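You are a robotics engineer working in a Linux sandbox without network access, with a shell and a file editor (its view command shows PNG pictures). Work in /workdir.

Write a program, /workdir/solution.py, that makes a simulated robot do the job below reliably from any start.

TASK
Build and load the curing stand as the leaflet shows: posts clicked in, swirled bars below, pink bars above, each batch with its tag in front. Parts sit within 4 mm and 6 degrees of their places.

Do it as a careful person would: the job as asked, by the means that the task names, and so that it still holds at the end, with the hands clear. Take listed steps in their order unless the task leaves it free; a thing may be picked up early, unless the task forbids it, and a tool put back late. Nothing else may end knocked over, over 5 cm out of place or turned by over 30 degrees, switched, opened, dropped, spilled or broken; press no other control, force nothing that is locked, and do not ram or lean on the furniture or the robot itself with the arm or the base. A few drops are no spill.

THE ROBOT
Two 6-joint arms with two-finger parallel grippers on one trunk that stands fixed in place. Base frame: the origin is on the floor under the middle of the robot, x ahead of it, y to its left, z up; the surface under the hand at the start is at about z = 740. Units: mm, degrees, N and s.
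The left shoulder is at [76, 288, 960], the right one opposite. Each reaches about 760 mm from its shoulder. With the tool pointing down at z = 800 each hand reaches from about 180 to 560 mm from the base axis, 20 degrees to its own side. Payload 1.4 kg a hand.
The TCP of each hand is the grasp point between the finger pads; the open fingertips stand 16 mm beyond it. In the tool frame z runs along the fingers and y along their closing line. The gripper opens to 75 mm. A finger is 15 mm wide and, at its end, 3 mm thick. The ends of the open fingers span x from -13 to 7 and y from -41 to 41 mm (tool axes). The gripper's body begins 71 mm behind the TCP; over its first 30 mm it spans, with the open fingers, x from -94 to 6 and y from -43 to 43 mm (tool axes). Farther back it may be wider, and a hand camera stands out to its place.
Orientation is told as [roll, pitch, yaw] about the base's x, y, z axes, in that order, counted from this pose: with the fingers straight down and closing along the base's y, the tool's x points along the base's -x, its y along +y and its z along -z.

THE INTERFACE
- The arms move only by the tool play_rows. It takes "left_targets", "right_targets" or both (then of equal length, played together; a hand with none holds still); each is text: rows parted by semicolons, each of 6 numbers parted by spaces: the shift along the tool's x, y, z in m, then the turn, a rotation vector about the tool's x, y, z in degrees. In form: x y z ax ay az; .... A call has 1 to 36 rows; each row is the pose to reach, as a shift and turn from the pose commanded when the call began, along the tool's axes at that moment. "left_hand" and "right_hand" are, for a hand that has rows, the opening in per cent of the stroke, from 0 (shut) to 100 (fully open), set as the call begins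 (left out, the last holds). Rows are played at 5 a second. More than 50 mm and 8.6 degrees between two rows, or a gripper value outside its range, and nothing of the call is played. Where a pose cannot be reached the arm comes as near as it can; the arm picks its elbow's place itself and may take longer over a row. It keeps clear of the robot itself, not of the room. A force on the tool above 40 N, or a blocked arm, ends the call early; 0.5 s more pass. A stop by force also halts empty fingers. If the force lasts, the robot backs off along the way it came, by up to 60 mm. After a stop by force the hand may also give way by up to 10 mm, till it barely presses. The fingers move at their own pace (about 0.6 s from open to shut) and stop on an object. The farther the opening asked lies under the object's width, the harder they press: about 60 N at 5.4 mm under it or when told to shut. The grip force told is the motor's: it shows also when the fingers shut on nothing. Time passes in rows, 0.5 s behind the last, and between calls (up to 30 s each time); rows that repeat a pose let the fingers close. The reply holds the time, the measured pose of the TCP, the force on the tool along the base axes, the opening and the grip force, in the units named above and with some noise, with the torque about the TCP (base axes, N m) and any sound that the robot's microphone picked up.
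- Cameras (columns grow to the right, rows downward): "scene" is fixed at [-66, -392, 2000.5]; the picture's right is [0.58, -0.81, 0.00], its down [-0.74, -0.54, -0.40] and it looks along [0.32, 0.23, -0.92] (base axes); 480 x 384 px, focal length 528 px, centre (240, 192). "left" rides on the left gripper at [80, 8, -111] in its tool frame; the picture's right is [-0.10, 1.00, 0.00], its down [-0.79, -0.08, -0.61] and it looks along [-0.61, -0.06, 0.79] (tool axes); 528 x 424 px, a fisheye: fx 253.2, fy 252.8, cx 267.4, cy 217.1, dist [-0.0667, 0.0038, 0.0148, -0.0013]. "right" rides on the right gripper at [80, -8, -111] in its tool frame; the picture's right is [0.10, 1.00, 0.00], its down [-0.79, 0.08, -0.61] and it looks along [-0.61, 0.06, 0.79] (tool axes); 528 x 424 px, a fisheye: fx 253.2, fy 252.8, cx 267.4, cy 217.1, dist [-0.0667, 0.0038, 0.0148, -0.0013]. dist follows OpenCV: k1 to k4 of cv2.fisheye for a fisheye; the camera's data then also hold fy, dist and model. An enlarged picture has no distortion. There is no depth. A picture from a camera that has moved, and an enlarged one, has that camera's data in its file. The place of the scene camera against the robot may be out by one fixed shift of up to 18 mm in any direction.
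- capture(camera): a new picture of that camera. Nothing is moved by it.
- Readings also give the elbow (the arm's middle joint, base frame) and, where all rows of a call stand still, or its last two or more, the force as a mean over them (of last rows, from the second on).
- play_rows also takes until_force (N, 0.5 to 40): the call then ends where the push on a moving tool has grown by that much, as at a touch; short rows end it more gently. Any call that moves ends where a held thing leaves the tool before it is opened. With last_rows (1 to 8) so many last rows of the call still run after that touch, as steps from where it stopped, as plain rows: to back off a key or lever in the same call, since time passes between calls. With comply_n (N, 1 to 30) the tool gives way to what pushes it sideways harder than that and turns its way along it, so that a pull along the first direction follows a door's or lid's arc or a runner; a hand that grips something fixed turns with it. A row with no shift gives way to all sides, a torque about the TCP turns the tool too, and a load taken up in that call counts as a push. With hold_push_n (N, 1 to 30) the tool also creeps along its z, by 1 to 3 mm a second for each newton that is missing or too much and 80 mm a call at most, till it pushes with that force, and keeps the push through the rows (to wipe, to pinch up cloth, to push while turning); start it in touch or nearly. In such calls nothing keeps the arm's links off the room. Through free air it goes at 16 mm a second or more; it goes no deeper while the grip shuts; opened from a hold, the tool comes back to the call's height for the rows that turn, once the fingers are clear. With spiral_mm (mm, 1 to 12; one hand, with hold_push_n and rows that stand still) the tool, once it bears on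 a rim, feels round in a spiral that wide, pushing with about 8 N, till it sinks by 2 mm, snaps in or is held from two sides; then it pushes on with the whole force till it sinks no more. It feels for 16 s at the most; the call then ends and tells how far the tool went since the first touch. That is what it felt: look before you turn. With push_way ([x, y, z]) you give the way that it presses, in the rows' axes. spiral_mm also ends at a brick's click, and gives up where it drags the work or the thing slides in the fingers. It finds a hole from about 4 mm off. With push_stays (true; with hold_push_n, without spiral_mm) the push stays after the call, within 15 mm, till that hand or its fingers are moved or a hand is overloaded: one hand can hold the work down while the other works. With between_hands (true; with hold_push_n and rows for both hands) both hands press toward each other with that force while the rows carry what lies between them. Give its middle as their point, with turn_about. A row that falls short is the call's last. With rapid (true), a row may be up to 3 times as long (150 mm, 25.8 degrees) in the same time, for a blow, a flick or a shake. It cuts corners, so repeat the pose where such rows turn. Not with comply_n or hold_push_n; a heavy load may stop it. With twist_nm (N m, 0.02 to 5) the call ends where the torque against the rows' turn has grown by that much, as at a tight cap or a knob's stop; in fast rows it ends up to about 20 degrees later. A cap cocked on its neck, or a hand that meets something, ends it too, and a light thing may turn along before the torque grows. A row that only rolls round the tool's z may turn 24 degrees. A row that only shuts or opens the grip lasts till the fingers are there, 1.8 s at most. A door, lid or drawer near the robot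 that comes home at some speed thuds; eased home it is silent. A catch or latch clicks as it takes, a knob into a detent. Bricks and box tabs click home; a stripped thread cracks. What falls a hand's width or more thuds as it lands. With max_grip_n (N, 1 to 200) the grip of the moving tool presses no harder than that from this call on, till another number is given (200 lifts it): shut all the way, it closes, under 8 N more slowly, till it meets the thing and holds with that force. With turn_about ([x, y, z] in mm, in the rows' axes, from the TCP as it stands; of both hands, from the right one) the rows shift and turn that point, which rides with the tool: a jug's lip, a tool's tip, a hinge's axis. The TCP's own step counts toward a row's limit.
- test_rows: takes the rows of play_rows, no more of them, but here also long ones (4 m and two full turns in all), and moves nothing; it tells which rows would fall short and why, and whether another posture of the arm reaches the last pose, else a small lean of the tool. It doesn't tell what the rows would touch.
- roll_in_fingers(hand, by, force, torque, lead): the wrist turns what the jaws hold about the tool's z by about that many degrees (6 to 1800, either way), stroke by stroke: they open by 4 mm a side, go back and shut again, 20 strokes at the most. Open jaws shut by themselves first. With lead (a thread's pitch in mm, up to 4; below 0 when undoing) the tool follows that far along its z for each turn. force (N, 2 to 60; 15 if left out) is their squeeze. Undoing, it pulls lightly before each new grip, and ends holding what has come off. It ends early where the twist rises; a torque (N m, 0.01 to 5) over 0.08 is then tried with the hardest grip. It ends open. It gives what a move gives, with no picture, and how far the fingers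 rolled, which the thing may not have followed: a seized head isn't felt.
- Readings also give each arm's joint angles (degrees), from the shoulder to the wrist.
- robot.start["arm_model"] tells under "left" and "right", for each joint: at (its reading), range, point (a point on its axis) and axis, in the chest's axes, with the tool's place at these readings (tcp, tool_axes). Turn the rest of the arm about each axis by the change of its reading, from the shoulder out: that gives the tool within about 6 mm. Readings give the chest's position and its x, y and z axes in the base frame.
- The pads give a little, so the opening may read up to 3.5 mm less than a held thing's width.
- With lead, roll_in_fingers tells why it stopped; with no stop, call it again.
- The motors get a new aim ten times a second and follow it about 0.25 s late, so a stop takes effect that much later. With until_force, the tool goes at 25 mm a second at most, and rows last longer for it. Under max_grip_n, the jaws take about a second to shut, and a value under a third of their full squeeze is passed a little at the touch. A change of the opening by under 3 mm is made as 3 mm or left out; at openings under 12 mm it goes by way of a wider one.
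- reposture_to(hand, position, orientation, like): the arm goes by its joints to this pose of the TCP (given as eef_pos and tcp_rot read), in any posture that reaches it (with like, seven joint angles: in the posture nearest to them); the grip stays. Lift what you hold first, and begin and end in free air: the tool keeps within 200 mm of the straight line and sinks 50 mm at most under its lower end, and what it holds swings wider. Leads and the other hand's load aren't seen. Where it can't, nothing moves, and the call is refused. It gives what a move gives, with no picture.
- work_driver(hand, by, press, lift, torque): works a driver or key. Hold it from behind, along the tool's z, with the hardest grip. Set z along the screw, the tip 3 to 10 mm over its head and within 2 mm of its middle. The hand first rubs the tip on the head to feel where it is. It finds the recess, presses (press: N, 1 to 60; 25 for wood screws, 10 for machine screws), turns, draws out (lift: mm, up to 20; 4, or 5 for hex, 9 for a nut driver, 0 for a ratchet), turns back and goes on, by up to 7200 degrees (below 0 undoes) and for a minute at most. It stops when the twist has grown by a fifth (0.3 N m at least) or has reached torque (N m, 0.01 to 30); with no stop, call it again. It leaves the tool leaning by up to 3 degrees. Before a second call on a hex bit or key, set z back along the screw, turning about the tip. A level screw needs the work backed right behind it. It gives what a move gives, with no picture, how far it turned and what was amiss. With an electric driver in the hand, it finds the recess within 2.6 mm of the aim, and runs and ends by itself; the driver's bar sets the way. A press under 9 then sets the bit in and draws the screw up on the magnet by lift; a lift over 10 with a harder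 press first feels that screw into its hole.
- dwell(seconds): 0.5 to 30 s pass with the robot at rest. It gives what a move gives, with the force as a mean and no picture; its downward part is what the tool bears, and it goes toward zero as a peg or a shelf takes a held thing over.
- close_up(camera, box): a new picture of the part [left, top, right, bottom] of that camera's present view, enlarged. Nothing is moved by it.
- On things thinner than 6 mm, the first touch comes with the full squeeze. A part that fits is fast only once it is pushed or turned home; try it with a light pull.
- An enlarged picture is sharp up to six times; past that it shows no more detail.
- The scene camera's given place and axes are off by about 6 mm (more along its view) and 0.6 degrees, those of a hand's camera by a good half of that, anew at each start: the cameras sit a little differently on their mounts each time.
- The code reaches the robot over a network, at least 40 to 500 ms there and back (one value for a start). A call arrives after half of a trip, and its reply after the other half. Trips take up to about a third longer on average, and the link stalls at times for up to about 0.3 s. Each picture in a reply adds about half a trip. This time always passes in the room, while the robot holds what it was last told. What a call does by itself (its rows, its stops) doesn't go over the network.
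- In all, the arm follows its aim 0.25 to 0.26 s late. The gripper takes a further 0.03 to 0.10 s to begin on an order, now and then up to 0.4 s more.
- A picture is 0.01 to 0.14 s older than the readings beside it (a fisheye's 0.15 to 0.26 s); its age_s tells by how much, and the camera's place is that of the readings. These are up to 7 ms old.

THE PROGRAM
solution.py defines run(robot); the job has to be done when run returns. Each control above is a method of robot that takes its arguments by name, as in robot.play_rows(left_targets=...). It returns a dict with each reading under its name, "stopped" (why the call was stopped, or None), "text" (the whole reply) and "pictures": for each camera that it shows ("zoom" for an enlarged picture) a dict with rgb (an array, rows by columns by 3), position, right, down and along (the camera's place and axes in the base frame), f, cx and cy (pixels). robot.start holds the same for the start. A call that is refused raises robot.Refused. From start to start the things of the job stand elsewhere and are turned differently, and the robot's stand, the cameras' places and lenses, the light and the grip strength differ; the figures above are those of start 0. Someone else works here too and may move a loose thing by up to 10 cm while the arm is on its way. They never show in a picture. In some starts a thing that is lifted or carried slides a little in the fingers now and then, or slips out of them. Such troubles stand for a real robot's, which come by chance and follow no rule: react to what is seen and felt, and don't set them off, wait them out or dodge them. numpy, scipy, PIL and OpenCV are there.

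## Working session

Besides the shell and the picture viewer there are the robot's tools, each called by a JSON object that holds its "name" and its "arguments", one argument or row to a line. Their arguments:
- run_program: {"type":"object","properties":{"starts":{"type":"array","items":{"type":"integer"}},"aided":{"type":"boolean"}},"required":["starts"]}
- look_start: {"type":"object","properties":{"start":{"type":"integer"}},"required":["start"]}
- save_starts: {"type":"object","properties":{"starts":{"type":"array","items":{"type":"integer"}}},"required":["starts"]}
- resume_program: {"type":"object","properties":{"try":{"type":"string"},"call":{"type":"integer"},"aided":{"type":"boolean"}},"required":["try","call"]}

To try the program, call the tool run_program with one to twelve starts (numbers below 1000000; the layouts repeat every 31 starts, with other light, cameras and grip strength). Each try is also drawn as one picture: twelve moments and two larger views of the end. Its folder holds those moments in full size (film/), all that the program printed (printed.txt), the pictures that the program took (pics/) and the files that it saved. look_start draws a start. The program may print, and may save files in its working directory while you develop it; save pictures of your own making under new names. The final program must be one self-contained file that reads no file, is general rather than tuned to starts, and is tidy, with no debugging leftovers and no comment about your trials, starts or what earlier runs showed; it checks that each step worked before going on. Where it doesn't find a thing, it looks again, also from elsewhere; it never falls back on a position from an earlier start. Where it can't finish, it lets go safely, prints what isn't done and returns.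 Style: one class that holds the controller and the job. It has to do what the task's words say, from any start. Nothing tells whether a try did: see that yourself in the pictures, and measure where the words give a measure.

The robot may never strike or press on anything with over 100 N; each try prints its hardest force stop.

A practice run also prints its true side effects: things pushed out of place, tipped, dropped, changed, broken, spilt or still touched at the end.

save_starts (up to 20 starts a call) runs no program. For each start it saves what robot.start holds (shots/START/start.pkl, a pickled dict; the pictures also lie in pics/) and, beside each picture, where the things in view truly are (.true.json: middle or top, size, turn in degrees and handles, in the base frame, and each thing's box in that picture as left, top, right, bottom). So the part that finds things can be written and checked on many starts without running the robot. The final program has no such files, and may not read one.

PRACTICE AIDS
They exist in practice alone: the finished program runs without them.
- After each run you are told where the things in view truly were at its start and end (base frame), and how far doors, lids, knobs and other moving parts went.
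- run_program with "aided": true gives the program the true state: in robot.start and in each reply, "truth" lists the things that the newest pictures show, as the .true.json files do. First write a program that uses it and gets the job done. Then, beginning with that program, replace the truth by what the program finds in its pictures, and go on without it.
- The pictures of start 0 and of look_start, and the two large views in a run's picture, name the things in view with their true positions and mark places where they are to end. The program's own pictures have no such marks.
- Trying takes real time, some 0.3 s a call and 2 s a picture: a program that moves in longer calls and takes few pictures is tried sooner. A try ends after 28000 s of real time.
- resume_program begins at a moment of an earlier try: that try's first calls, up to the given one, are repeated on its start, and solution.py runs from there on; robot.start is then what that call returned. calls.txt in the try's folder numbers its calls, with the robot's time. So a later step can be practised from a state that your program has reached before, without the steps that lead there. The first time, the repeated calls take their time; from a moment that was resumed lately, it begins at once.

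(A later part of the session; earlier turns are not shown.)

```bash
cd /workdir && cat parts/b_models.py; grep -E "^ *(51[2-6]) " runs/059_start165/log.txt | cut -c1-260
```

```text
# ---------------------------------------------------------------- shapes of the parts

# Weights under which an outline is a step down from inside to outside: for red, green, blue and for a step of any colour.
WOOD, DARK_WOOD, PINK = (1.2, 0.3, -1.0, 0), (1.0, -0.9, -0.6, 0), (1.0, -2.0, 1.0, 0.35)
BRIGHT, DARK, ANY = (0.4, 0.4, 0.2, 0), (-0.4, -0.4, -0.2, 0), (0, 0, 0, 1.0)

# A shelf's origin is under the middle of its frame; y runs along it and the tag holder is at -x.
SHELF_TOP, POCKET_FLOOR = 17.0, 8.0
POCKETS = 48.0 * (np.arange(6) - 2.5)
HOLES = [(44.0 * i, 156.0 * j) for i in (1, -1) for j in (1, -1)]
SLOT_X, SLOT_FLOOR = -65.5, 5.0
# Bars, tags and the rack have their origin in the middle; half sizes:
BAR, TAG, RACK = np.array([41.5, 14.0, 30.0]), np.array([1.5, 25.0, 18.0]), np.array([20.0, 170.0, 9.0])
RACK_POSTS, RACK_TAGS = (-75.0, -25.0, 25.0, 75.0), (-135.0, 135.0)
# A post's origin is the middle of its lower shoulder.
POST_RADIUS, POST_BODY, PEG_RADIUS, TIP_RADIUS, PEG_UP, PEG_DOWN = 8.0, 86.0, 4.0, 3.4, 23.5, 11.0


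def inside(points, T, boxes, grow=0.0):
    """Which points lie in one of the boxes of a body at T."""
    local = apply(inv(T), points)[:, None]
    return ((local > boxes[:, 0] - grow) & (local < boxes[:, 1] + grow)).all(2).any(1)


def solids(bodies):
    """The boxes of bodies, each given as (pose, boxes), by their middles, axes and half sizes."""
    rows = [(apply(T, (low + high) / 2), T[:3, :3], (high - low) / 2) for T, boxes in bodies for low, high in boxes]
    return tuple(map(np.array, zip(*rows)))


def gap(points, obstacles, enough=20.0):
    """How far the points stay from the solids; below zero inside one."""
    middles, axes, halves = obstacles
    span = np.einsum('nij,nj->ni', np.abs(axes), halves) + enough
    near = ((middles + span > points.min(0)) & (middles - span < points.max(0))).all(1)
    if not near.any():
        return enough
    points = points[points[:, 2] < (middles + span)[near, 2].max()]
    beyond = np.abs((points - middles[near, None]) @ axes[near]) - halves[near, None]
    return np.maximum(np.maximum(beyond[..., 0], beyond[..., 1]), beyond[..., 2]).min(initial=enough)


def lattice(low, high, step):
    axes = [np.linspace(a, b, int(np.ceil((b - a) / step)) + 1) for a, b in zip(low, high)]
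    return np.stack(np.meshgrid(*axes, indexing='ij'), -1).reshape(-1, 3)


def skin(low, high, step):
    points = lattice(low, high, step)
    return points[(np.isclose(points, low) | np.isclose(points, high)).any(1)]


def line(a, b, outward, colour, step=4.0):
    """Outline samples, a row each: point, tangent, outward direction, colour weights."""
    a, b = np.array(a, float), np.array(b, float)
    n = max(1, round(np.linalg.norm(b - a) / step))
    points = a + ((np.arange(n) + 0.5) / n)[:, None] * (b - a)
    return np.c_[points, np.tile(np.r_[unit(b - a), outward, colour], (n, 1))]


def arc(centre, radius, angles, sense, colour):
    out = np.c_[np.cos(np.radians(angles)), np.sin(np.radians(angles)), 0 * angles]
    return np.c_[centre + radius * out, np.cross([0, 0, 1], out), sense * out, np.tile(colour, (len(out), 1))]


def shelf_outline(green):
    top, rows = SHELF_TOP, []
    for s in (-1, 1):
        rows += [line((57, 2 * s, top), (57, 168 * s, top), (1, 0, 0), WOOD),
                 line((-57, 36 * s, top), (-57, 168 * s, top), (-1, 0, 0), WOOD),
                 line((-72, 33 * s, top), (-59, 33 * s, top), (0, s, 0), WOOD),
                 line((-74, 0, top), (-74, 31 * s, top), (-1, 0, 0), WOOD),
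                 line((SLOT_X + 2.15 * s, -24, top), (SLOT_X + 2.15 * s, 24, top), (-s, 0, 0), WOOD)]
        for a, b in ((-54, -34), (34, 54)) if green else ((-54, 54),):
            rows.append(line((a, 170 * s, top), (b, 170 * s, top), (0, s, 0), WOOD))
        if not green:
            rows.append(line((-41, 136 * s, top), (41, 136 * s, top), (0, -s, 0), WOOD))
        for y in POCKETS:
            rows.append(line((44 * s, y - 13, top), (44 * s, y + 13, top), (-s, 0, 0), WOOD))
            rows += [line((23 * s + 6 * t, y - 10, 8), (23 * s + 6 * t, y + 10, 8), (t, 0, 0), WOOD) for t in (-1, 1)]
        for k, (a, b) in product(range(-2, 3), ((-41, -33), (-12, 12), (33, 41))):
            rows.append(line((a, 48 * k + 8 * s, 16.7), (b, 48 * k + 8 * s, 16.7), (0, s, 0), WOOD))
    rows += [arc((x, y, top), 4.8 if green else 4.4, np.arange(0.0, 360, 20), -1, WOOD) for x, y in HOLES]
    return np.vstack(rows)


def box_outline(half, eye, colour, crease, step, inset):
    """The edges of a box that show from eye, inset for their rounding; a crease steps down from the top to the side."""
    rows = []
    for along, si, sj in product(range(3), (-1, 1), (-1, 1)):
        i, j = [k for k in range(3) if k != along]
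        ni, nj, t = si * np.eye(3)[i], sj * np.eye(3)[j], np.eye(3)[along]
        middle = (ni + nj) * (half - inset)
        facing = unit(eye - middle) @ np.c_[ni, nj]
        spacing = step / max(np.linalg.norm(np.cross(t, unit(eye - middle))), 0.15)
        ends = middle - t * max(half[along] - 2, 0.5), middle + t * max(half[along] - 2, 0.5)
        if facing.min() < 0 < facing.max():
            rows.append(line(*ends, ni + nj, colour, spacing))
        elif facing.min() > 0.1 and crease is not None and j == 2:
            rows.append(line(*ends, ni - nj, crease, spacing))
    return np.vstack(rows)


def post_outline(eye):
    """Both shoulders, the sides, the flat end of the lower peg and the round end of the upper one."""
    toward, ball = np.degrees(np.arctan2(eye[1], eye[0])), np.array([0, 0, POST_BODY + PEG_UP - TIP_RADIUS])
    front = toward + np.arange(-60.0, 61, 10)
    rows = [arc((0, 0, 0), POST_RADIUS, front, 1, ANY), arc((0, 0, -PEG_DOWN), PEG_RADIUS, front, 1, ANY)]
    sides = (POST_RADIUS, 2, POST_BODY - 2), (PEG_RADIUS, -PEG_DOWN, -PEG_DOWN + 5), (TIP_RADIUS, POST_BODY + 6, ball[2])
    for s in (-1, 1):
        rows.append(arc((0, 0, POST_BODY), POST_RADIUS, toward + s * np.arange(130.0, 149, 3), 1, DARK))
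        for radius, a, b in sides:
            out = rz(toward + s * np.degrees(np.arccos(min(1.0, radius / np.hypot(*eye[:2])))))[:, 0]
            rows.append(line(radius * out + [0, 0, a], radius * out + [0, 0, b], out, ANY, 2.5))
    facing = rz(toward) @ ry(np.degrees(np.arccos(unit(eye - ball)[2])))
    return np.vstack(rows + [placed(pose(ball, facing), arc(0, TIP_RADIUS, np.arange(120.0, 241, 7.5), 1, DARK))])


def finger_outline(opening):
    rows, y = [], opening / 2
    for s in (-1, 1):
        rows += [line((6.0, s * (y + 2.45), 12), (6.3, s * (y + 6.5), -12), (0, s, 0), DARK, 1.5),
                 line((7.0, s * (y + 9.5), -22), (7.0, s * (y + 17.9), -42), (0, s, 0), DARK, 2),
                 line((-14.6, s * y, 6), (-30.4, s * y, -18), (0, -s, 0), DARK, 1.5),
                 line((4.4, s * (y + 0.7), 16), (4.4, s * (y + 2.0), 16), (0, 0, 1), DARK, 0.25)]
    return np.vstack(rows)


def hand_boxes(opening):
    """The gripper and its camera as boxes (low corner, high corner) in the tool frame."""
    steps = ((16, 0, -16, 4.5), (0, -16, -28, 7), (-16, -38, -45, 16), (-38, -50, -65, 22), (-50, -70, -94, 22))
    boxes = [((back, min(s * opening / 2, s * (opening / 2 + thick)), rear),
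              (7, max(s * opening / 2, s * (opening / 2 + thick)), front))
             for front, rear, back, thick in steps for s in (-1, 1)]
    return np.array(boxes + [((-94, -45, -220), (7, 45, -60))], float)


@lru_cache(maxsize=64)
def hand_points(opening):
    """Points on the skin of the gripper, its camera and the wrist, in the tool frame."""
    points = [skin((-94, -45, -100), (7, 45, -66), 15), skin((-80, -36, -230), (-8, 36, -110), 40),
              skin((66, -24, -130), (98, 24, -101), 13), skin((10, -15, -140), (60, 15, -110), 15)]
    for z, s in product((16, 8, 0, -10, -20, -30, -40, -50, -58), (-1, 1)):
        back = np.interp(-z, (-16, 38, 53, 58), (-9, -45, -70, -94))
        thick = np.interp(-z, (-16, 14, 50), (2.5, 6.8, 24.5))
        points += [lattice((back, s * y, z), (4.5 if z > 12 else 7, s * y, z), 10) for y in (opening / 2, opening / 2 + thick)]
    return np.vstack(points)


PAD = np.array([-5.0, 0.0, 6.0])        # the middle of the finger pads in the tool frame
# The trunk and the shoulders, which the arms keep out of by their readings.
TRUNK_FRONT = 165.0
TRUNK = np.array([((-300, -440, 0), (TRUNK_FRONT, 440, 857))], float)
SHOULDERS = np.array([((-50, 230, 856), (126, 370, 1060)), ((-50, -370, 856), (126, -230, 1060))], float)
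ROBOT = solids([(np.eye(4), TRUNK), (np.eye(4), SHOULDERS)])
SHELF_BOXES = np.array(
    [((50.5 * s - 6.5, -136, 0), (50.5 * s + 6.5, 136, 17)) for s in (-1, 1)]
    + [((-57, 153 * s - 17, 0), (57, 153 * s + 17, 17)) for s in (-1, 1)]
    + [((23 * s - 6, -136, 0), (23 * s + 6, 136, 8)) for s in (-1, 1)]
    + [((-44, 48 * k - 8, 8), (44, 48 * k + 8, 16.7)) for k in range(-2, 3)] + [((-74, -33, 0), (-57, 33, 17))], float)
SHELF_OUTLINE = {'bottom shelf': shelf_outline(False), 'green shelf': shelf_outline(True)}
SOAPS = ('swirled bar', 'pink bar')
# A fallen bar is a kind of its own, with z upward and y between the faces by which it can be taken.
POSTURES = {'': BAR, 'flat ': BAR[[0, 2, 1]], 'tall ': BAR[[2, 1, 0]]}
BOXES = {'bottom shelf': SHELF_BOXES, 'green shelf': SHELF_BOXES, 'rack': np.array([(-RACK, RACK)]),
         **{posture + soap: np.array([(-half, half)]) for soap in SOAPS for posture, half in POSTURES.items()},
         'swirl tag': np.array([(-TAG, TAG)]), 'rose tag': np.array([(-TAG, TAG)]),
         'post': np.array([((-7, -7, 0), (7, 7, POST_BODY)), ((-3, -3, -PEG_DOWN), (3, 3, POST_BODY + PEG_UP))], float)}
# For finding a way a post counts as thick up to its tip, so that it cannot slip between the hand's points.
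HULLS = {**BOXES, 'post': np.array([((-7.5, -7.5, 0), (7.5, 7.5, POST_BODY + PEG_UP))])}


def plain(kind):
    """A kind without its posture."""
    return ' '.join(kind.split()[-2:])


def sunk(kind, T):
    """How far the lowest corner of a bar or a tag at T would lie under the table's top."""
    return TABLE - T[2, 3] + np.abs(T[2, :3]) @ BOXES[kind][0, 1]


def over_shelf(shelf, T):
    return (np.abs(apply(inv(shelf), T[:3, 3])[:2]) < (57, 170)).all()


def intrusion(points, berth):
    """How far ahead points at the trunk's front have to go to keep a berth from it."""
    x, y, z = points.T
    near = (x > TRUNK_FRONT - 7) & (np.abs(y) < 445) & (z < 866)
    return TRUNK_FRONT + berth - x[near].min(initial=TRUNK_FRONT + berth)


def outline(kind, eye, enlarged=False):
    """The outline samples of a part as seen from eye, both in its own frame; a tag's crease shows only when enlarged."""
    if kind in SHELF_OUTLINE:
        return SHELF_OUTLINE[kind]
    if kind == 'post':
        return post_outline(eye)
    crease = ANY if enlarged else None
    return box_outline(BOXES[kind][0, 1], eye, *{
        'rack': (DARK_WOOD, None, 4, 0.15), 'pink bar': (PINK, BRIGHT, 3, 0.25), 'swirled bar': (ANY, ANY, 3, 0.3),
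        'rose tag': (PINK, crease, 2, 0.15), 'swirl tag': (ANY, crease, 2, 0.15)}[plain(kind)])


def crosses(points, eye, boxes, grow, start=0.0):
    """Which sight lines from the points to the eye run through a box, from start mm along them on."""
    way = eye - points
    length = np.linalg.norm(way, axis=1)
    way = way / length[:, None]
    way[np.abs(way) < 1e-9] = 1e-9
    hit = np.zeros(len(points), bool)
    for low, high in boxes:
        a, b = (low - grow - points) / way, (high + grow - points) / way
        enter, leave = np.minimum(a, b).max(1), np.maximum(a, b).min(1)
        hit |= (enter < leave) & (leave > start) & (enter < length)
    return hit


# ---------------------------------------------------------------- pictures

def project(lens, X):
    """Pixels of points given in the camera's frame."""
    x, y, z = X[..., 0], X[..., 1], X[..., 2]
    if lens.get('model') == 'fisheye':
        radius = np.hypot(x, y) + 1e-9
        angle = np.arctan2(radius, z)
        scale = angle * np.polyval(np.r_[lens['dist'][::-1], 1.0], angle ** 2) / radius
    else:
        scale = 1 / np.maximum(z, 1e-3)
    return np.stack([lens['cx'] + lens['f'] * x * scale, lens['cy'] + lens.get('fy', lens['f']) * y * scale], -1) - 0.5


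def sample(image, pixels):
    pixels = np.clip(pixels, -1, 2000).astype(np.float32)
    return cv2.remap(image, pixels[..., 0], pixels[..., 1], cv2.INTER_LINEAR, borderMode=cv2.BORDER_REPLICATE)


def pixels_of(view, points):
    return project(view.lens, apply(inv(view.tool @ view.mount), points))


def in_picture(view, points):
    X = apply(inv(view.tool @ view.mount), points)
    uv = project(view.lens, X)
    height, width = view.image.shape[:2]
    return (uv > 3).all(1) & (uv < [width - 4, height - 4]).all(1) & (unit(X)[:, 2] > np.cos(np.radians(61)))


def edge_steps(view, rows, reach):
    """Scans across each outline sample (base frame), reach pixels either way at every half pixel.

    Returns the colour steps met, and how each sample's place on its scan changes with its place in space."""
    X = rows[:, :3]
    uv = pixels_of(view, X)
    slope = np.stack([pixels_of(view, X + d) - uv for d in 0.01 * np.eye(3)], 1) / 0.01
    tangent = unit(np.einsum('nk,nkp->np', rows[:, 3:6], slope))
    normal = np.c_[-tangent[:, 1], tangent[:, 0]]
    normal *= np.where(np.einsum('nk,nkp,np->n', rows[:, 6:9], slope, normal) < 0, -1, 1)[:, None]
    across = uv[:, None] + np.arange(-reach - 1, reach + 1.01, 0.5)[None, :, None] * normal[:, None]
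    profile = sum(sample(view.image, across + k * tangent[:, None]) for k in (-1, 0, 1)) / 3
    drop = profile[:, :-2] - profile[:, 2:]
    any_step = np.sqrt((drop ** 2).mean(2) + 1.5 * (drop[..., 0] - drop[..., 2]) ** 2)
    return np.einsum('nsc,nc->ns', np.dstack([drop, any_step]), rows[:, 9:]), np.einsum('nkp,np->nk', slope, normal)


def peaks(steps):
    inner = steps[:, 1:-1]
    return np.where((inner >= steps[:, :-2]) & (inner >= steps[:, 2:]), np.maximum(inner, 0), 0)


def nearest_edges(steps):
    """How many pixels each sample lies outside its edge, and a weight for that finding."""
    peak, n = peaks(steps), np.arange(len(steps))
    reach = (peak.shape[1] - 1) / 4
    s = np.linspace(-reach, reach, peak.shape[1])
    best = np.argmax(np.sqrt(peak) * np.exp(-0.4 * (s / reach) ** 2), 1)
    before, here, after = (steps[n, best + k] for k in range(3))
    error = -s[best] - 0.5 * np.clip(0.5 * (before - after) / np.minimum(before - 2 * here + after, -1e-6), -1, 1)
    return error, np.clip((peak[n, best] - 3) / 6, 0, 1) / (1 + (3 * error / reach) ** 2)


def consensus(steps, J, cov):
    """The change, of those that cov allows, which lays most samples on edges; J gives pixels per change."""
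    steps, J = steps[::len(J) // 300 + 1], J[::len(J) // 300 + 1]
    peak = peaks(steps)
    peak = np.pad(peak / (peak + 10), ((0, 0), (8, 8))).astype(np.float32)
    chance, root, n = np.random.default_rng(0), np.linalg.cholesky(cov), np.arange(len(J))
    best = np.zeros((1, len(cov)))
    for scale, blur, count in ((1.5, 5, 1500), (0.5, 4, 60), (0.25, 3, 40), (0.1, 2, 30), (0.04, 1.5, 20)):
        s = np.arange(-12, 13)
        merit = np.max([np.roll(peak, k, 1) * w for k, w in zip(s, np.exp(-0.5 * (s / blur) ** 2))], 0)
        trials = np.r_[best, best.repeat(count, 0) + scale * chance.standard_normal((count * len(best), len(cov)))]
        place = np.clip(np.round(2 * trials @ (J @ root).T).astype(int) + peak.shape[1] // 2, 0, peak.shape[1] - 1)
        score = merit[n, place].mean(1) - 0.002 * (trials ** 2).sum(1)
        best = trials[np.argsort(-score)[:16]]
    return root @ best[0]


def improvement(steps, J, prior, so_far):
    """One robust Gauss-Newton step, and the covariance that it leaves."""
    error, weight = nearest_edges(steps)
    cov = np.linalg.inv(prior + J.T @ (J * weight[:, None]))
    return -cov @ (prior @ so_far + J.T @ (weight * error)), cov


def borne_out(steps):
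    """How well each sample has an edge within about a pixel, from 0 to 1."""
    peak = peaks(steps)
    s = (np.arange(peak.shape[1]) - peak.shape[1] // 2) / 2
    return (np.clip((peak - 3) / 6, 0, 1) * np.clip(2 - np.abs(s), 0, 1)).max(1)


def lever(points, origin, gradient):
    """The gradient with respect to a step (shift and turn) of the body that carries the points."""
    return np.c_[gradient, np.radians(np.cross(points - origin, gradient))]


def placed(T, rows):
    R = T[:3, :3].T
    return np.c_[apply(T, rows[:, :3]), rows[:, 3:6] @ R, rows[:, 6:9] @ R, rows[:, 9:]]


def softened(rgb):
    return cv2.GaussianBlur(rgb.astype(np.float32), (0, 0), 0.6)


def white_balance(rgb):
    """The gains under which the grey of table and floor reads 128."""
    dots = softened(rgb)[::4, ::4].reshape(-1, 3)
    dots = dots[(dots.mean(1) > 75) & (dots.max(1) < 250)]
    grey = np.median(dots, 0)
    for _ in range(3):
        tint = np.ptp(np.log(np.maximum(dots, 1) / grey), axis=1)
        grey = np.median(dots[tint < np.median(tint)], 0)
    return (128 / grey).astype(np.float32)


def unlike_table(colours):
    """From 0 for the table's plain grey to 1 for what is coloured, dark or white."""
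    light = colours.mean(-1)
    coloured = np.ptp(colours, axis=-1) / (0.12 * light.clip(20)) - 0.5
    return np.clip(np.max([coloured, (85 - light) / 20, (light - 185) / 20], 0), 0, 1)


def soap_kind(colours):
    """Which soap has a top face of these colours, if any."""
    if len(colours) < 20:
        return None
    if (colours @ PINK[:3] > 0.07 * colours.mean(1)).mean() > 0.6:
        return 'pink bar'
    if (colours @ [1, 0, -1] > 20).mean() > 0.35 and colours.mean(1).std() > 18:
        return 'swirled bar'
    return None

512 1029 glide right [0.29 -0.15 -1.27 -0.12 0.02 -0.09] q [52.9 36.5 111.1 34.2 5.3 -53.5] [0.01 -0.30 0.06 0.09 -0.03 0.09] [0.00 1.00 1.00 -1.00 0.00 0.00]
512 1029 trim right 0.9x [-0.92 -0.67 -1.27 -0.14 -0.50 -0.17] st [0.12 0.01 -0.04 0.05 -0.00 0.01]
512 1029 at grasp [-0.88 -0.71 -1.26 -0.13 -0.51 -0.17]
513 1032 closed 16.00 53.60
514 1034 glide right [2.11 -0.91 -0.06 0.19 -0.12 0.30] q [52.6 32.2 108.8 41.1 5.7 -53.1] [0.33 0.03 0.01 0.18 -0.02 -0.62] [-1.00 -1.00 -1.00 1.00 1.00 1.00]
515 1040 glide right [-3.7 8.4 5.7 1.23 0.64 -1.56] q [29.7 48.4 56.0 78.1 4.0 -30.4] [-0.53 0.18 0.72 -0.67 -1.48 2.00] [-1.00 1.00 -1.00 1.00 -1.00 1.00]
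516 1040 look right [397.1 -55.8 902.4] jump [-0.61 -0.45 1.10 0.32 0.40 -0.90] b0.73
516 1040 grip green shelf [4.7 -0.33 -0.22 -0.98 -19.2 -0.44] 0.98
516 1040 miss [-13.4 -14.9 -19.3 -1.10 18.0 2.94]
```

```bash
cd /workdir && cat parts/c_seeing.py
```

```text
# ---------------------------------------------------------------- the controller and the job

# What the filter holds for an arm: joint offsets, their change with reach and height, a shift of the
# shoulder, a turn of the tool, and a rest that holds only near the latest picture.
ARM_SPREAD = np.r_[0.7, [2.0] * 5, [0.3] * 6, 2, 2, 3, [0.3] * 3, [1.3] * 3, [0.3] * 3]
ARM_STATES = len(ARM_SPREAD)
ASTRAY = np.array([7, 7, 5, 0.5, 0.5, 0.5])             # how far a stretched or hindered arm may be off besides
LYING = np.array([1, 1, 0.003, 0.001, 0.001, 0.2])      # relative freedom of a thing on a level support
MAP_STEP = 2.0
STIFFNESS = np.array([80, 80, 80, 12, 12, 12])          # of the joints, in N m per radian
PULSE_GAIN = 0.6        # a pulse moves a joint by this share of what it asks beyond the friction
LOST_AIM = np.diag(np.array([3, 3, 3, 0.7, 0.7, 0.7]) ** 2)     # doubt about the commanded pose at the start or after a stop
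REACHES = (22, 5, 4, 3, 2, 2, 2)        # pixels scanned in the rounds of a fit; the first is a rough search

REST = {hand: pose((300, 420 * SIDE[hand], 970), DOWN) for hand in SIDE}
# How a part is handled:
#   width, weight, foot     its width between the fingers, its weight, how far its underside lies below its origin
#   height, force           where in its frame it is gripped, and how hard
#   clear, depth, room      how far the fingers rise to clear it, how deep it sits, the room wanted round the fingers
#   slack                   the miss allowed over its seat
#   spread, play            how far it may be off when seen anew where it stood, and in the fingers
#   ahead, stride           how far it draws back toward the shoulder as it lands; the steps in which its seat is sought
#   narrow                  whether its seat takes enlarged pictures; in these it may be off by fine, or by one of the mixups
BAR_STYLE = Bag(width=28, weight=1.3, height=13, force=30, clear=42, depth=9, foot=BAR[2], room=4,
                slack=np.array([0.9, 0.7, 2.5, 1.5, 1.2, 0.6]), spread=np.array([2.5, 2.5, 0.75, 0.25, 0.25, 2]),
                play=np.array([2, 0.4, 3, 0.4, 2.5, 0.4]), ahead=1.8, stride=(2.0, 1.2, 1.2), narrow=False)
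TAG_STYLE = Bag(width=50, weight=0, height=13, force=15, clear=34, depth=12, foot=TAG[2], room=2.5,
                slack=np.array([0.3, 0.35, 2.5, 1.5, 1.5, 0.5]), spread=np.array([1.5, 1.5, 0.3, 0.3, 2, 1.5]),
                play=np.array([0.03, 0.4, 3, 1.5, 2.5, 0.4]), ahead=0.5, stride=(0.35, 0.5, 1.0),
                fine=np.array([0.03, 0.3, 0.3, 1.5, 1, 1.5]), mixups=[(0, 0, 2.3), (0, 0, -2.3)], narrow=True)
FACE_STYLE = Bag(**{**vars(TAG_STYLE), 'width': 3, 'force': 10, 'room': 4})      # a tag held by its faces, not by its edges
FLAT_STYLE = Bag(**{**vars(BAR_STYLE), 'width': 60, 'height': 8, 'clear': 45, 'foot': BAR[1]})
TALL_STYLE = Bag(**{**vars(BAR_STYLE), 'height': 24, 'clear': 45, 'foot': BAR[0]})
STYLES = {**{posture + soap: style for soap in SOAPS for posture, style in zip(POSTURES, (BAR_STYLE, FLAT_STYLE, TALL_STYLE))},
          'swirl tag': TAG_STYLE, 'rose tag': TAG_STYLE,
          'post': Bag(width=16, weight=0.15, height=POST_BODY - 18, force=200, clear=60, depth=PEG_DOWN, foot=PEG_DOWN, room=4,
                      slack=np.array([0.6, 0.5, 2.5, 1.5, 1.5, 4]), spread=np.array([1.0, 1.0, 0.2, 0.1, 0.1, 0.01]),
                      play=np.array([0.03, 0.4, 3, 0.3, 0.25, 0.01]), ahead=0, stride=(0.7, 0.9, 0),
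                      fine=np.array([0.03, 0.3, 0.3, 0.3, 0.25, 0.01]), mixups=[(0, 0, 0), (5, 0, 0), (-5, 0, 0)], narrow=True),
          'green shelf': Bag(width=16, weight=2.0, height=14, force=200, clear=30, depth=PEG_UP, foot=0, room=1.5,
                             slack=np.array([0.45, 0.45, 2.5, 0.6, 1.2, 0.2]), spread=None,
                             play=np.array([2, 0.5, 2.5, 1, 2.5, 0.5]), ahead=0, stride=(0.6, 0.8, 0.25), narrow=False)}
# The share of its outline that has to be borne out for a part to count as seen.
PROOF = {'swirled bar': 0.7, 'pink bar': 0.66, 'swirl tag': 0.7, 'rose tag': 0.66, 'post': 0.55, 'green shelf': 0.66}
PARTS = {'swirled bar': 6, 'swirl tag': 1, 'post': 4, 'green shelf': 1, 'pink bar': 6, 'rose tag': 1}
BATCH = dict(zip(SIDE, SOAPS))
# What a plan is asked for, in turn: so much room to spare, with grasps that are so awkward.
DEMANDS = (8, 0), (5, 0), (2.5, 0), (4, 1), (2, 1), (2, 2), (0.5, 0), (0.5, 1), (0.5, 2)
OPENINGS = np.array([8, 10, 13, 16, 20, 24])            # beyond a part's width
GRASP_SLACK = np.array([1.0, 1.0, 2.0, 1.5, 1.5, 1.2])
POST_LEAN, POST_SHORT = 15.0, 0.8       # a post lands leaning ahead by this angle, this far short of the hole's middle
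# Where a seat is sought, in strides along x, along y and round z.
SEARCH = np.array([(0, 0, 0), (1, 0, 0), (-1, 0, 0), (0, 0, 1), (0, 0, -1), (2, 0, 0), (-2, 0, 0), (0, 1, 0), (0, -1, 0),
                   (1, -1, 1), (-1, 1, -1), (1, 1, -1), (-1, -1, 1)])
CAGE = 7.0              # an opening within which a tag is free but cannot topple
HOVER = 4.0             # height over a seat's mouth at which a part is lined up


class Trouble(Exception):
    """A step did not work out; missing is the part, if any, that has to be looked for."""

    def __init__(self, message, missing=None):
        super().__init__(message)
        self.missing = missing


class Job:
    def __init__(self, robot):
        self.robot, self.reply = robot, robot.start
        self.aim = {hand: self.reading(hand) for hand in SIDE}
        self.nominal_mount = {hand: inv(self.reading(hand)) @ self.camera_pose(robot.start['pictures'][hand])
                              for hand in SIDE}
        self.mount = dict(self.nominal_mount)
        self.last_look = dict(self.aim)
        self.aim_doubt = {hand: LOST_AIM for hand in SIDE}
        self.stickiness = {hand: np.array([0.2, 0.05, 0, 0, 0, 0.05]) for hand in SIDE}
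        self.parts, self.task = [], Bag(hand='right')
        self.bottom, self.green, self.rack = self.marks = [
            self.new_part(kind) for kind in ('bottom shelf', 'green shelf', 'rack')]
        self.table = Bag(T=None, number=len(self.marks))
        self.cov = np.diag(np.r_[ARM_SPREAD, ARM_SPREAD, np.zeros(6 * len(self.marks) + 6)] ** 2)
        self.state = np.zeros(len(self.cov))
        self.keep_out = [(np.eye(4), np.array([((0, -2000, 0), (2000, 2000, TABLE - 1))]))]

    def new_part(self, kind, T=None):
        """T is the part's pose, grip its pose in the hand that holds it, seat its pose on the base that carries it.

        Its origin is the base and seat that it was taken from; failed lists the grasps that did not work."""
        self.parts.append(Bag(kind=kind, style=STYLES.get(kind), T=T, hand=None, grip=None, base=None, seat=None,
                              origin=None, stripes=None, failed=[], done=False, number=len(self.parts)))
        return self.parts[-1]

    # ------------------------------------------------------------ where the hands truly are

    def reading(self, hand):
        turn = Rotation.from_euler('xyz', self.reply[hand + '_tcp_rot'], degrees=True).as_matrix()
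        return pose(self.reply[hand + '_eef_pos'], turn @ DOWN)

    def angles(self, hand):
        swing, lift, _, elbow, pitch, sway, roll = self.reply[hand + '_joint angles']
        return np.array([-SIDE[hand] * swing, lift, elbow, pitch, SIDE[hand] * (sway - 90), SIDE[hand] * roll])

    def opening(self, hand):
        return self.reply[hand + '_opening']

    @staticmethod
    def camera_pose(picture):
        u, _, vt = np.linalg.svd(np.c_[picture['right'], picture['down'], picture['along']])
        return pose(picture['position'], u @ vt)

    def arm_states(self, hand):
        return np.arange(ARM_STATES) + ARM_STATES * (hand == 'right')

    def mark_states(self, mark):
        return np.arange(6) + 2 * ARM_STATES + 6 * mark.number

    def error_rows(self, hand, read):
        """The matrix that turns the filter's state into the step from a read pose to the true one."""
        J = chain(hand, joints(hand, read))[1]
        reach = (np.hypot(*(read[:2, 3] - shoulder(hand)[:2])) - 400) / 150
        rows = np.zeros((6, len(self.state)))
        rows[:, self.arm_states(hand)] = np.c_[J, J[:, 1:4] * reach, J[:, 1:4] * (read[2, 3] - 900) / 100,
                                               np.eye(6)[:, :3], np.eye(6)[:, 3:] @ read[:3, :3], np.eye(6)]
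        return rows

    def true_pose(self, hand, read=None):
        read = self.reading(hand) if read is None else read
        return nudged(read, self.error_rows(hand, read) @ self.state)

    def read_pose(self, hand, T):
        """What the arm reads when the tool is truly at T."""
        read = T
        for _ in range(3):
            read = nudged(read, offset(self.true_pose(hand, read), T))
        return read

    def doubt(self, mark, spread, afresh=False):
        """Widens the filter's doubt about a landmark's pose; afresh drops all it knew of it."""
        k = self.mark_states(mark)
        if afresh:
            self.cov[k], self.cov[:, k] = 0, 0
        self.cov[k, k] += np.asarray(spread) ** 2

    def pin_table(self):
        """Gives the table the frame of the bottom shelf as it lies now, so that what is learnt later moves both alike."""
        source = np.arange(len(self.state))
        source[self.mark_states(self.table)] = self.mark_states(self.bottom)
        self.table.T, self.cov = self.bottom.T, self.cov[np.ix_(source, source)]

    # ------------------------------------------------------------ seeing

    def view_from(self, hand, picture):
        gains = white_balance(picture['rgb'])
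        return Bag(hand=hand, read=self.reading(hand), tool=self.true_pose(hand), mount=self.mount[hand], gains=gains,
                   opening=self.opening(hand), image=softened(picture['rgb']) * gains, lens=picture)

    def enlarged(self, view, point):
        """The view's surroundings of a point, three times as large."""
        u, v = (int(n) for n in np.clip(pixels_of(view, point), 88, np.array(view.image.shape[1::-1]) - 88))
        picture = self.robot.close_up(camera=view.hand, box=[u - 88, v - 88, u + 88, v + 88])['pictures']['zoom']
        mount = view.mount @ pose(R=(inv(self.camera_pose(view.lens)) @ self.camera_pose(picture))[:3, :3])
        return Bag(**{**vars(view), 'mount': mount, 'image': softened(picture['rgb']) * view.gains, 'lens': picture})

    def capture(self, hand):
        return self.view_from(hand, self.robot.capture(camera=hand)['pictures'][hand])

    def look(self, hand):
        """A registered view; one that shows nothing as expected is taken again once the arm has had time to settle."""
        view = self.capture(hand)
        self.register(view)
        if max(view.support.values(), default=0) < 0.6:
            self.reply = self.robot.dwell(seconds=1)
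            view = self.capture(hand)
            self.register(view)
        return view

    def calibrate(self, views):
        """Finds where a camera sits on its hand from the outline of the fingers."""
        nominal = mount = self.nominal_mount[views[0].hand]
        prior = np.diag(np.array([3, 2, 4, 0.25, 0.25, 0.25]) ** -2.0)
        for reach in (12, 9, 6, 3, 2, 2):
            bare = [Bag(image=view.image, lens=view.lens, tool=np.eye(4), mount=mount) for view in views]
            steps, J = map(np.concatenate, zip(*(self.scan(b, placed(inv(mount), finger_outline(view.opening)), mount, reach)
                                                 for b, view in zip(bare, views))))
            mount = nudged(mount, improvement(steps, -J, prior, offset(nominal, mount))[0])
        self.mount[views[0].hand] = mount
        for view in views:
            view.mount = mount

    def pose_in(self, view, part):
        if part.hand is None:
            return part.T
        return (view.tool if part.hand == view.hand else self.true_pose(part.hand)) @ part.grip

    def clear_sight(self, view, points, own=None, behind=0.0):
        """Which points show in the view, not hidden by the hand, the trunk or a part other than own."""
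        eye = (view.tool @ view.mount)[:3, 3]
        clear = in_picture(view, points)
        between_fingers = own and own.hand and own.style is TAG_STYLE
        covers = [(view.tool, hand_boxes(view.opening), -1.0 if between_fingers else 1.5), (view.tool @ inv(view.read), TRUNK, 0)]
        covers += [(self.pose_in(view, part), BOXES[part.kind], 1.5) for part in self.parts
                   if part is not own and part.T is not None and own is not False]
        for T, boxes, grow in covers:
            back = inv(T)
            clear[clear] = ~crosses(apply(back, points[clear]), apply(back, eye), boxes, grow, behind)
        return clear

    def showing(self, view, part, T):
        """The samples of a part's outline, in its own frame, that the view shows with the part at T."""
        eye = apply(inv(T), (view.tool @ view.mount)[:3, 3])
        rows = outline(part.kind, eye, view.lens.get('model') != 'fisheye')
        if part.stripes is not None:
            rows = np.r_[rows[np.abs(rows[:, 4]) < 0.5], part.stripes]
        if part.kind != 'post':
            rows = rows[~crosses(rows[:, :3], eye, BOXES[part.kind], -0.5)]
        return rows[self.clear_sight(view, apply(T, rows[:, :3]), part, 3.0)]

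    def find_foot(self, view, bar):
        """Corrects the grip of a bar that still stands on the table: its near end begins at the outermost edge."""
        T, (x, _, z) = view.tool @ bar.grip, BAR
        T[2, 3] = TABLE + np.abs(T[2, :3]) @ BAR
        edge = line((-x, -10, -z), (-x, 10, -z), (-1, 0, -1), ANY, 1)
        steps, J = self.scan(self.enlarged(view, apply(T, (-x, 0, -z))), edge, T, 27)
        peak = peaks(np.median(steps, 0)[None])[0]
        pixels = (np.nonzero(peak >= min(8, peak.max()))[0][-1] - len(peak) // 2) / 2
        shift = pixels / (J[:, :3].mean(0) @ T[:3, 0])
        self.note('foot', T[2, 3] - (view.tool @ bar.grip)[2, 3], shift)
        bar.grip = inv(view.tool) @ T @ pose((shift if abs(shift) < 5 else 0, 0, 0))

    def learn_stripes(self, view, bar):
        """Takes the stripes of a held bar as its outline, in place of the cross edges that they look like."""
        T, (x, _, z), rows = view.tool @ bar.grip, BAR, []
        for y, sense in product((-9, -3, 3, 9), (-1, 1)):
            rows += [line((-x, y, 2 - z), (-x, y, z - 3), (0, 0, sense), BRIGHT, 0.4),
                     line((3 - x, y, z), (x - 3, y, z), (sense, 0, 0), BRIGHT, 0.5)]
        rows = np.vstack(rows)
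        rows[:, 3:6] = 0, 1, 0
        steps = self.scan(view, rows, T, 1)[0]
        rows = rows[(steps.argmax(1) == 3) & (steps[:, 3] > 8) & self.clear_sight(view, apply(T, rows[:, :3]), bar)]
        bar.stripes = rows if len(rows) > 20 else None

    @staticmethod
    def scan(view, rows, T, reach):
        """The colour steps across outline samples placed at T, and their pixels' gradients for a step of T."""
        rows = placed(T, rows)
        steps, gradient = edge_steps(view, rows, reach)
        return steps, lever(rows[:, :3], T[:3, 3], gradient)

    def fit(self, views, part, start, spread, pivot=None):
        """The part's pose by its outline, and the share of that outline which the pictures bear out.

        The spread tells how far it may be from start, along its own axes and turned about its origin or a pivot."""
        root = np.kron(np.eye(2), start[:3, :3]) * spread
        if pivot is not None:
            root[:3, 3:] = np.radians(np.cross(root[3:, 3:].T, start[:3, 3] - pivot)).T
        T, support, cov = start, 0.0, root @ root.T
        for k, reach in enumerate(REACHES):
            if k in (0, 1, 3):
                shown = [(view, rows) for view in views for rows in [self.showing(view, part, T)] if len(rows)]
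            if sum(len(rows) for _, rows in shown) < 12:
                return start, 0.0
            steps, J = map(np.concatenate, zip(*(self.scan(view, rows, T, reach) for view, rows in shown)))
            if k == 0:
                T = nudged(T, consensus(steps, J, cov))
            else:
                T = nudged(T, improvement(steps, J, np.linalg.inv(cov), offset(start, T))[0])
                support = borne_out(steps).mean()
        return T, support

    def top_view(self, view, grid):
        """The view laid onto a grid of points, and where the hand and the picture's rim leave it clear."""
        coarse = grid[::2, ::2]
        clear = self.clear_sight(view, coarse.reshape(-1, 3), False).reshape(coarse.shape[:2]).astype(np.uint8)
        return (cv2.GaussianBlur(sample(view.image, pixels_of(view, grid)), (0, 0), 0.6),
                cv2.erode(clear, None).repeat(2, 0).repeat(2, 1)[:len(grid), :grid.shape[1]])

    def search(self, views, kind, start, span, turns, count=1):
        """The likeliest poses of a level part within span (x, y) of start, by the outline of its top."""
        rows = placed(pose(R=start[:3, :3]), outline(kind, start[2, :3] * 1e5 + 1e-3))
        rows = rows[rows[:, 2] > rows[:, 2].max() - 2]
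        wooden = kind in SHELF_OUTLINE or kind == 'rack'
        radius = int(np.linalg.norm(rows[:, :2], axis=1).max() / MAP_STEP) + 5
        xs, ys = (np.arange(-n, n + 1) * MAP_STEP for n in np.array(span) // MAP_STEP + radius)
        grid = np.stack(np.meshgrid(xs, ys, [rows[:, 2].mean()], indexing='ij'), -1)[:, :, 0] + start[:3, 3]
        edges, seen, tint = 0, 1e-3, np.ones(grid.shape[:2])
        for view in views:
            top, clear = self.top_view(view, grid)
            slope = np.gradient(top, axis=0) + 1j * np.gradient(top, axis=1)
            if wooden:
                step = -slope @ rows[0, 9:12]
            else:
                step = (slope ** 2).mean(2) + 1.5 * (slope[..., 0] - slope[..., 2]) ** 2
                tint = np.minimum(tint, np.where(clear, unlike_table(top), 1))
            weight = clear * unit((view.tool @ view.mount)[:3, 3] - grid)[..., 2] ** 4
            edges, seen = edges + weight * step / (np.abs(step) + (12 if wooden else 30)), seen + weight
        edges, tint = edges / seen, cv2.morphologyEx(tint, cv2.MORPH_CLOSE, np.ones((5, 5)))
        field = cv2.GaussianBlur(np.dstack([edges.real, edges.imag, tint * (seen > 2e-3)]).astype(np.float32), (0, 0), 0.8)
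        scores = []
        for turn in turns:
            turned = placed(pose(R=rz(turn)), rows)
            out = unit(turned[:, 6:8])
            way = (out @ [1, 1j]) ** (1 if wooden else 2)
            kernel = np.zeros((2 * radius + 1, 2 * radius + 1, 3), np.float32)
            filled = np.array([0, 0, 0 if wooden else 1.5])
            for shift, value in ((0, np.c_[way.real, way.imag, 0 * way.real]), (-3, filled), (4, -filled)):
                np.add.at(kernel, tuple(np.round((turned[:, :2] + shift * out).T / MAP_STEP).astype(int) + radius), value)
            scores.append(cv2.matchTemplate(field, kernel, cv2.TM_CCORR))
        best, which, poses = np.max(scores, 0), np.argmax(scores, 0), []
        for _ in range(count):
            i, j = np.unravel_index(best.argmax(), best.shape)
            poses.append(nudged(start, np.r_[xs[i + radius], ys[j + radius], 0, 0, 0, turns[which[i, j]]]))
            best[max(i - 4, 0):i + 5, max(j - 4, 0):j + 5] = -np.inf
        return poses

    def register(self, view, guesses=None):
        """Fits the landmarks in a view and updates the filter with them; says which bore the fit out."""
        hand, near = view.hand, self.arm_states(view.hand)[-6:]
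        keep = np.exp(-np.linalg.norm(offset(self.last_look[hand], view.read) * [1, 1, 1, 3, 3, 3]) / 120 - 0.03)
        self.last_look[hand] = view.read
        self.state[near] *= keep
        self.cov[near] *= keep
        self.cov[:, near] *= keep
        self.cov[near, near] += (1 - keep ** 2) * ARM_SPREAD[-6:] ** 2
        marks = [mark for mark in self.marks if mark.T is not None and mark.hand is None]
        for mark in marks:
            self.doubt(mark, (0.05 if mark is self.rack else 0.15) * LYING)
        match = self.agree(view, marks, guesses or {}, 0.3)
        if max(match.support, default=0) < 0.7 and not guesses:
            self.cov[near, near] += ASTRAY ** 2
            wide = self.agree(view, marks, {}, 0.85)
            if wide.marks:
                match = wide
            else:
                self.cov[near, near] -= ASTRAY ** 2
        if not match.marks:
            bars = [part for part in self.parts if part.base is self.table and part.T is not None and 'bar' in part.kind]
            bars.sort(key=lambda bar: -len(self.showing(view, bar, bar.T)))
            match = self.agree(view, bars[:3], {}, 0.55)
        gain = self.cov @ match.rows.T @ np.linalg.inv(match.before)
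        expected = self.true_pose(hand, view.read)
        self.state += gain @ match.step
        self.cov -= gain @ (match.before - match.after) @ gain.T
        for mark in self.marks + [self.table]:
            k = self.mark_states(mark)
            if mark.T is not None:
                mark.T, self.state[k] = nudged(mark.T, self.state[k]), 0
        self.carry_along()
        view.tool = nudged(view.read, offset(view.read, expected) + match.step[:6])
        view.support = {mark.kind: share for mark, share in zip(match.marks, match.support)}

    def carry_along(self):
        for part in self.parts[len(self.marks):]:
            if part.base is not None and part.T is not None:
                part.T = part.base.T @ part.seat

    def agree(self, view, marks, guesses, least):
        """Aligns the view with those of the parts that it bears out; a part that is no landmark counts as roughly known."""
        while True:
            G, noise = self.error_rows(view.hand, view.read), [0.15, 0.15, 0.15, 0.06, 0.06, 0.06]
            for mark in marks:
                if mark.number < len(self.marks):
                    G, noise = np.r_[G, np.eye(len(self.state))[self.mark_states(mark)]], noise + [0.05] * 3 + [0.02] * 3
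                else:
                    rows = riding(mark.T[:3, 3] - self.table.T[:3, 3]) @ np.eye(len(self.state))[self.mark_states(self.table)]
                    G, noise = np.r_[G, rows], noise + [2, 2, 0.2, 0.1, 0.1, 1]
            before = G @ self.cov @ G.T + np.diag(np.square(noise))
            step, after, support = self.align(view, marks, guesses, before)
            if min(support, default=1) >= least:
                return Bag(marks=marks, support=support, rows=G, step=step, before=before, after=after)
            marks = [mark for mark, share in zip(marks, support) if share >= least]

    def align(self, view, marks, guesses, before):
        """The steps of the tool and the landmarks that best explain a view, their covariance and support."""
        expected, prior = self.error_rows(view.hand, view.read) @ self.state, np.linalg.inv(before)
        step = np.concatenate([np.zeros(6)] + [offset(m.T, guesses.get(m.kind, m.T)) for m in marks])
        for k, reach in enumerate((9, 7, 5) + REACHES[1:] if guesses else REACHES):
            view.tool = nudged(view.read, expected + step[:6])
            poses = [nudged(mark.T, step[6 * i + 6:6 * i + 12]) for i, mark in enumerate(marks)]
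            if k in (0, 1, 3):
                shown = [self.showing(view, mark, T) for mark, T in zip(marks, poses)]
            used = [i for i, rows in enumerate(shown) if len(rows) >= 25]
            if not used:
                return 0 * step, before, [0.0] * len(marks)
            scans = [self.scan(view, shown[i], poses[i], reach) for i in used]
            steps, own = map(np.concatenate, zip(*scans))
            owner = np.repeat(used, [len(shown[i]) for i in used])
            arms = np.array([T[:3, 3] - view.tool[:3, 3] for T in poses])[owner]
            J = np.hstack([-own - np.c_[0 * arms, np.radians(np.cross(arms, own[:, :3]))]]
                          + [own * (owner == i)[:, None] for i in range(len(marks))])
            if reach == REACHES[0]:
                step = step + consensus(steps, J, before)
            else:
                change, after = improvement(steps, J, prior, step)
                step = step + change
        return step, after, [borne_out(steps)[owner == i].mean() if i in used else 0.0 for i in range(len(marks))]

    def colours(self, views, T, points):
        """The colours, from all views that show them, of points given in the frame T."""
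        points = apply(T, points)
        return np.concatenate([sample(v.image, pixels_of(v, points)[None])[0][self.clear_sight(v, points, False)]
                               for v in views])

    def find_shelves(self, view):
        """Poses for the shelves that a view shows well, told apart by their end blocks."""
        guesses = {}
        ends = [(x, y, SHELF_TOP) for x in range(-24, 25, 8) for y in (-158, -150, 150, 158)]
        for T in self.search([view], 'green shelf', pose((380, 0, TABLE)), (220, 260), np.arange(-21, 22, 3), 14):
            T, support = self.fit([view], self.green, T, [4, 4, 5, 2, 2, 1.5])
            dots = self.colours([view], T, ends)
            for kind, fits in (('green shelf', dots[:, 1] > dots[:, 0] + 12), ('bottom shelf', dots[:, 0] > dots[:, 2] + 45)):
                if len(dots) < 7 or support < 0.45 or fits.mean() < 0.75:
                    continue
                score = support * len(self.showing(view, self.green, T)) ** 0.5
                if score > guesses.get(kind, (0, None))[0]:
                    guesses[kind] = score, T
        return {kind: T for kind, (_, T) in guesses.items()}

    def adopt(self, view, guesses):
        """Registers a view from guessed poses; a landmark that is new or far from its place starts afresh."""
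        for mark in self.marks:
            if mark.kind in guesses:
                T, G = guesses[mark.kind], self.error_rows(view.hand, view.read)[:3]
                allowed = 8 + 4 * np.sqrt(np.trace(G @ self.cov @ G.T))
                if mark.T is None or np.linalg.norm(offset(mark.T, T)[:2]) > allowed:
                    mark.T = pose((*T[:2, 3], TABLE + (RACK[2] if mark is self.rack else 0)), rz(heading(T)))
                    self.doubt(mark, 50 * LYING, afresh=True)
        self.register(view, guesses)

    def find_rack(self, view):
        start = pose((*apply(self.bottom.T, (120, 0, 0))[:2], TABLE + RACK[2]))
        trials = self.search([view], 'rack', start, (70, 120), np.arange(-15, 16, 2), 4)
        T, support = max((self.fit([view], self.rack, T, 9 * LYING) for T in trials), key=lambda fit: fit[1])
        return {'rack': T} if support > 0.5 else {}

    def occupied(self, points, but=None):
        """Whether one of the points lies in a known part."""
        return any(inside(points, part.T, BOXES[part.kind]).any() for part in self.parts
                   if part is not but and part.T is not None and part.hand is None)

    def borne_singly(self, views, part, T):
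        """The share of a part's outline that the views bear out, where each may be a little off in its own way."""
        shares = [self.fit([view], part, T, (0.7, 0.7, 0.3, 0.1, 0.1, 0.3))[1] for view in views]
        return np.average(shares, weights=[len(self.showing(view, part, T)) + 1e-6 for view in views])

    def candidates(self, views, kind, start, span, spread):
        """(support, kind, pose) of what is shaped like a bar or a tag near start and is no known part, best first."""
        half, posture, found = BOXES[kind][0, 1], kind[:-len(plain(kind))], []
        core, face = (half - 8).clip(0), (half - (6, 5, 0)).clip(0)
        body, top = lattice(-core, core, 12), lattice(face * [-1, -1, 1], face, 6)

        def looks_like(T):
            """Each view has a vote, since glare may bleach a bar's top in one of them."""
            votes = [soap_kind(self.colours([view], T, top)) for view in views] if 'bar' in kind else [kind]
            return max(filter(None, votes), key=votes.count, default=None)

        for T in self.search(views, kind, start, span, np.arange(-90, 90, 6), 100):
            if not self.occupied(apply(T, body)) and looks_like(T):
                part = Bag(kind=posture + looks_like(T), stripes=None, hand=None)
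                T, support = self.fit(views, part, T, spread)
                if support > 0.55 and sunk(kind, T) > 3:
                    T, support = self.fit(views, part, raised(T, sunk(kind, T)), np.multiply(spread, 0.6))
                if support > 0.55 and sunk(kind, T) < 4 and not self.occupied(T[None, :3, 3]) and looks_like(T):
                    found.append((self.borne_singly(views, part, T), posture + looks_like(T), T))
        return sorted((item for item in found if item[0] > PROOF[plain(item[1])] + 0.05), key=lambda item: -item[0])
```

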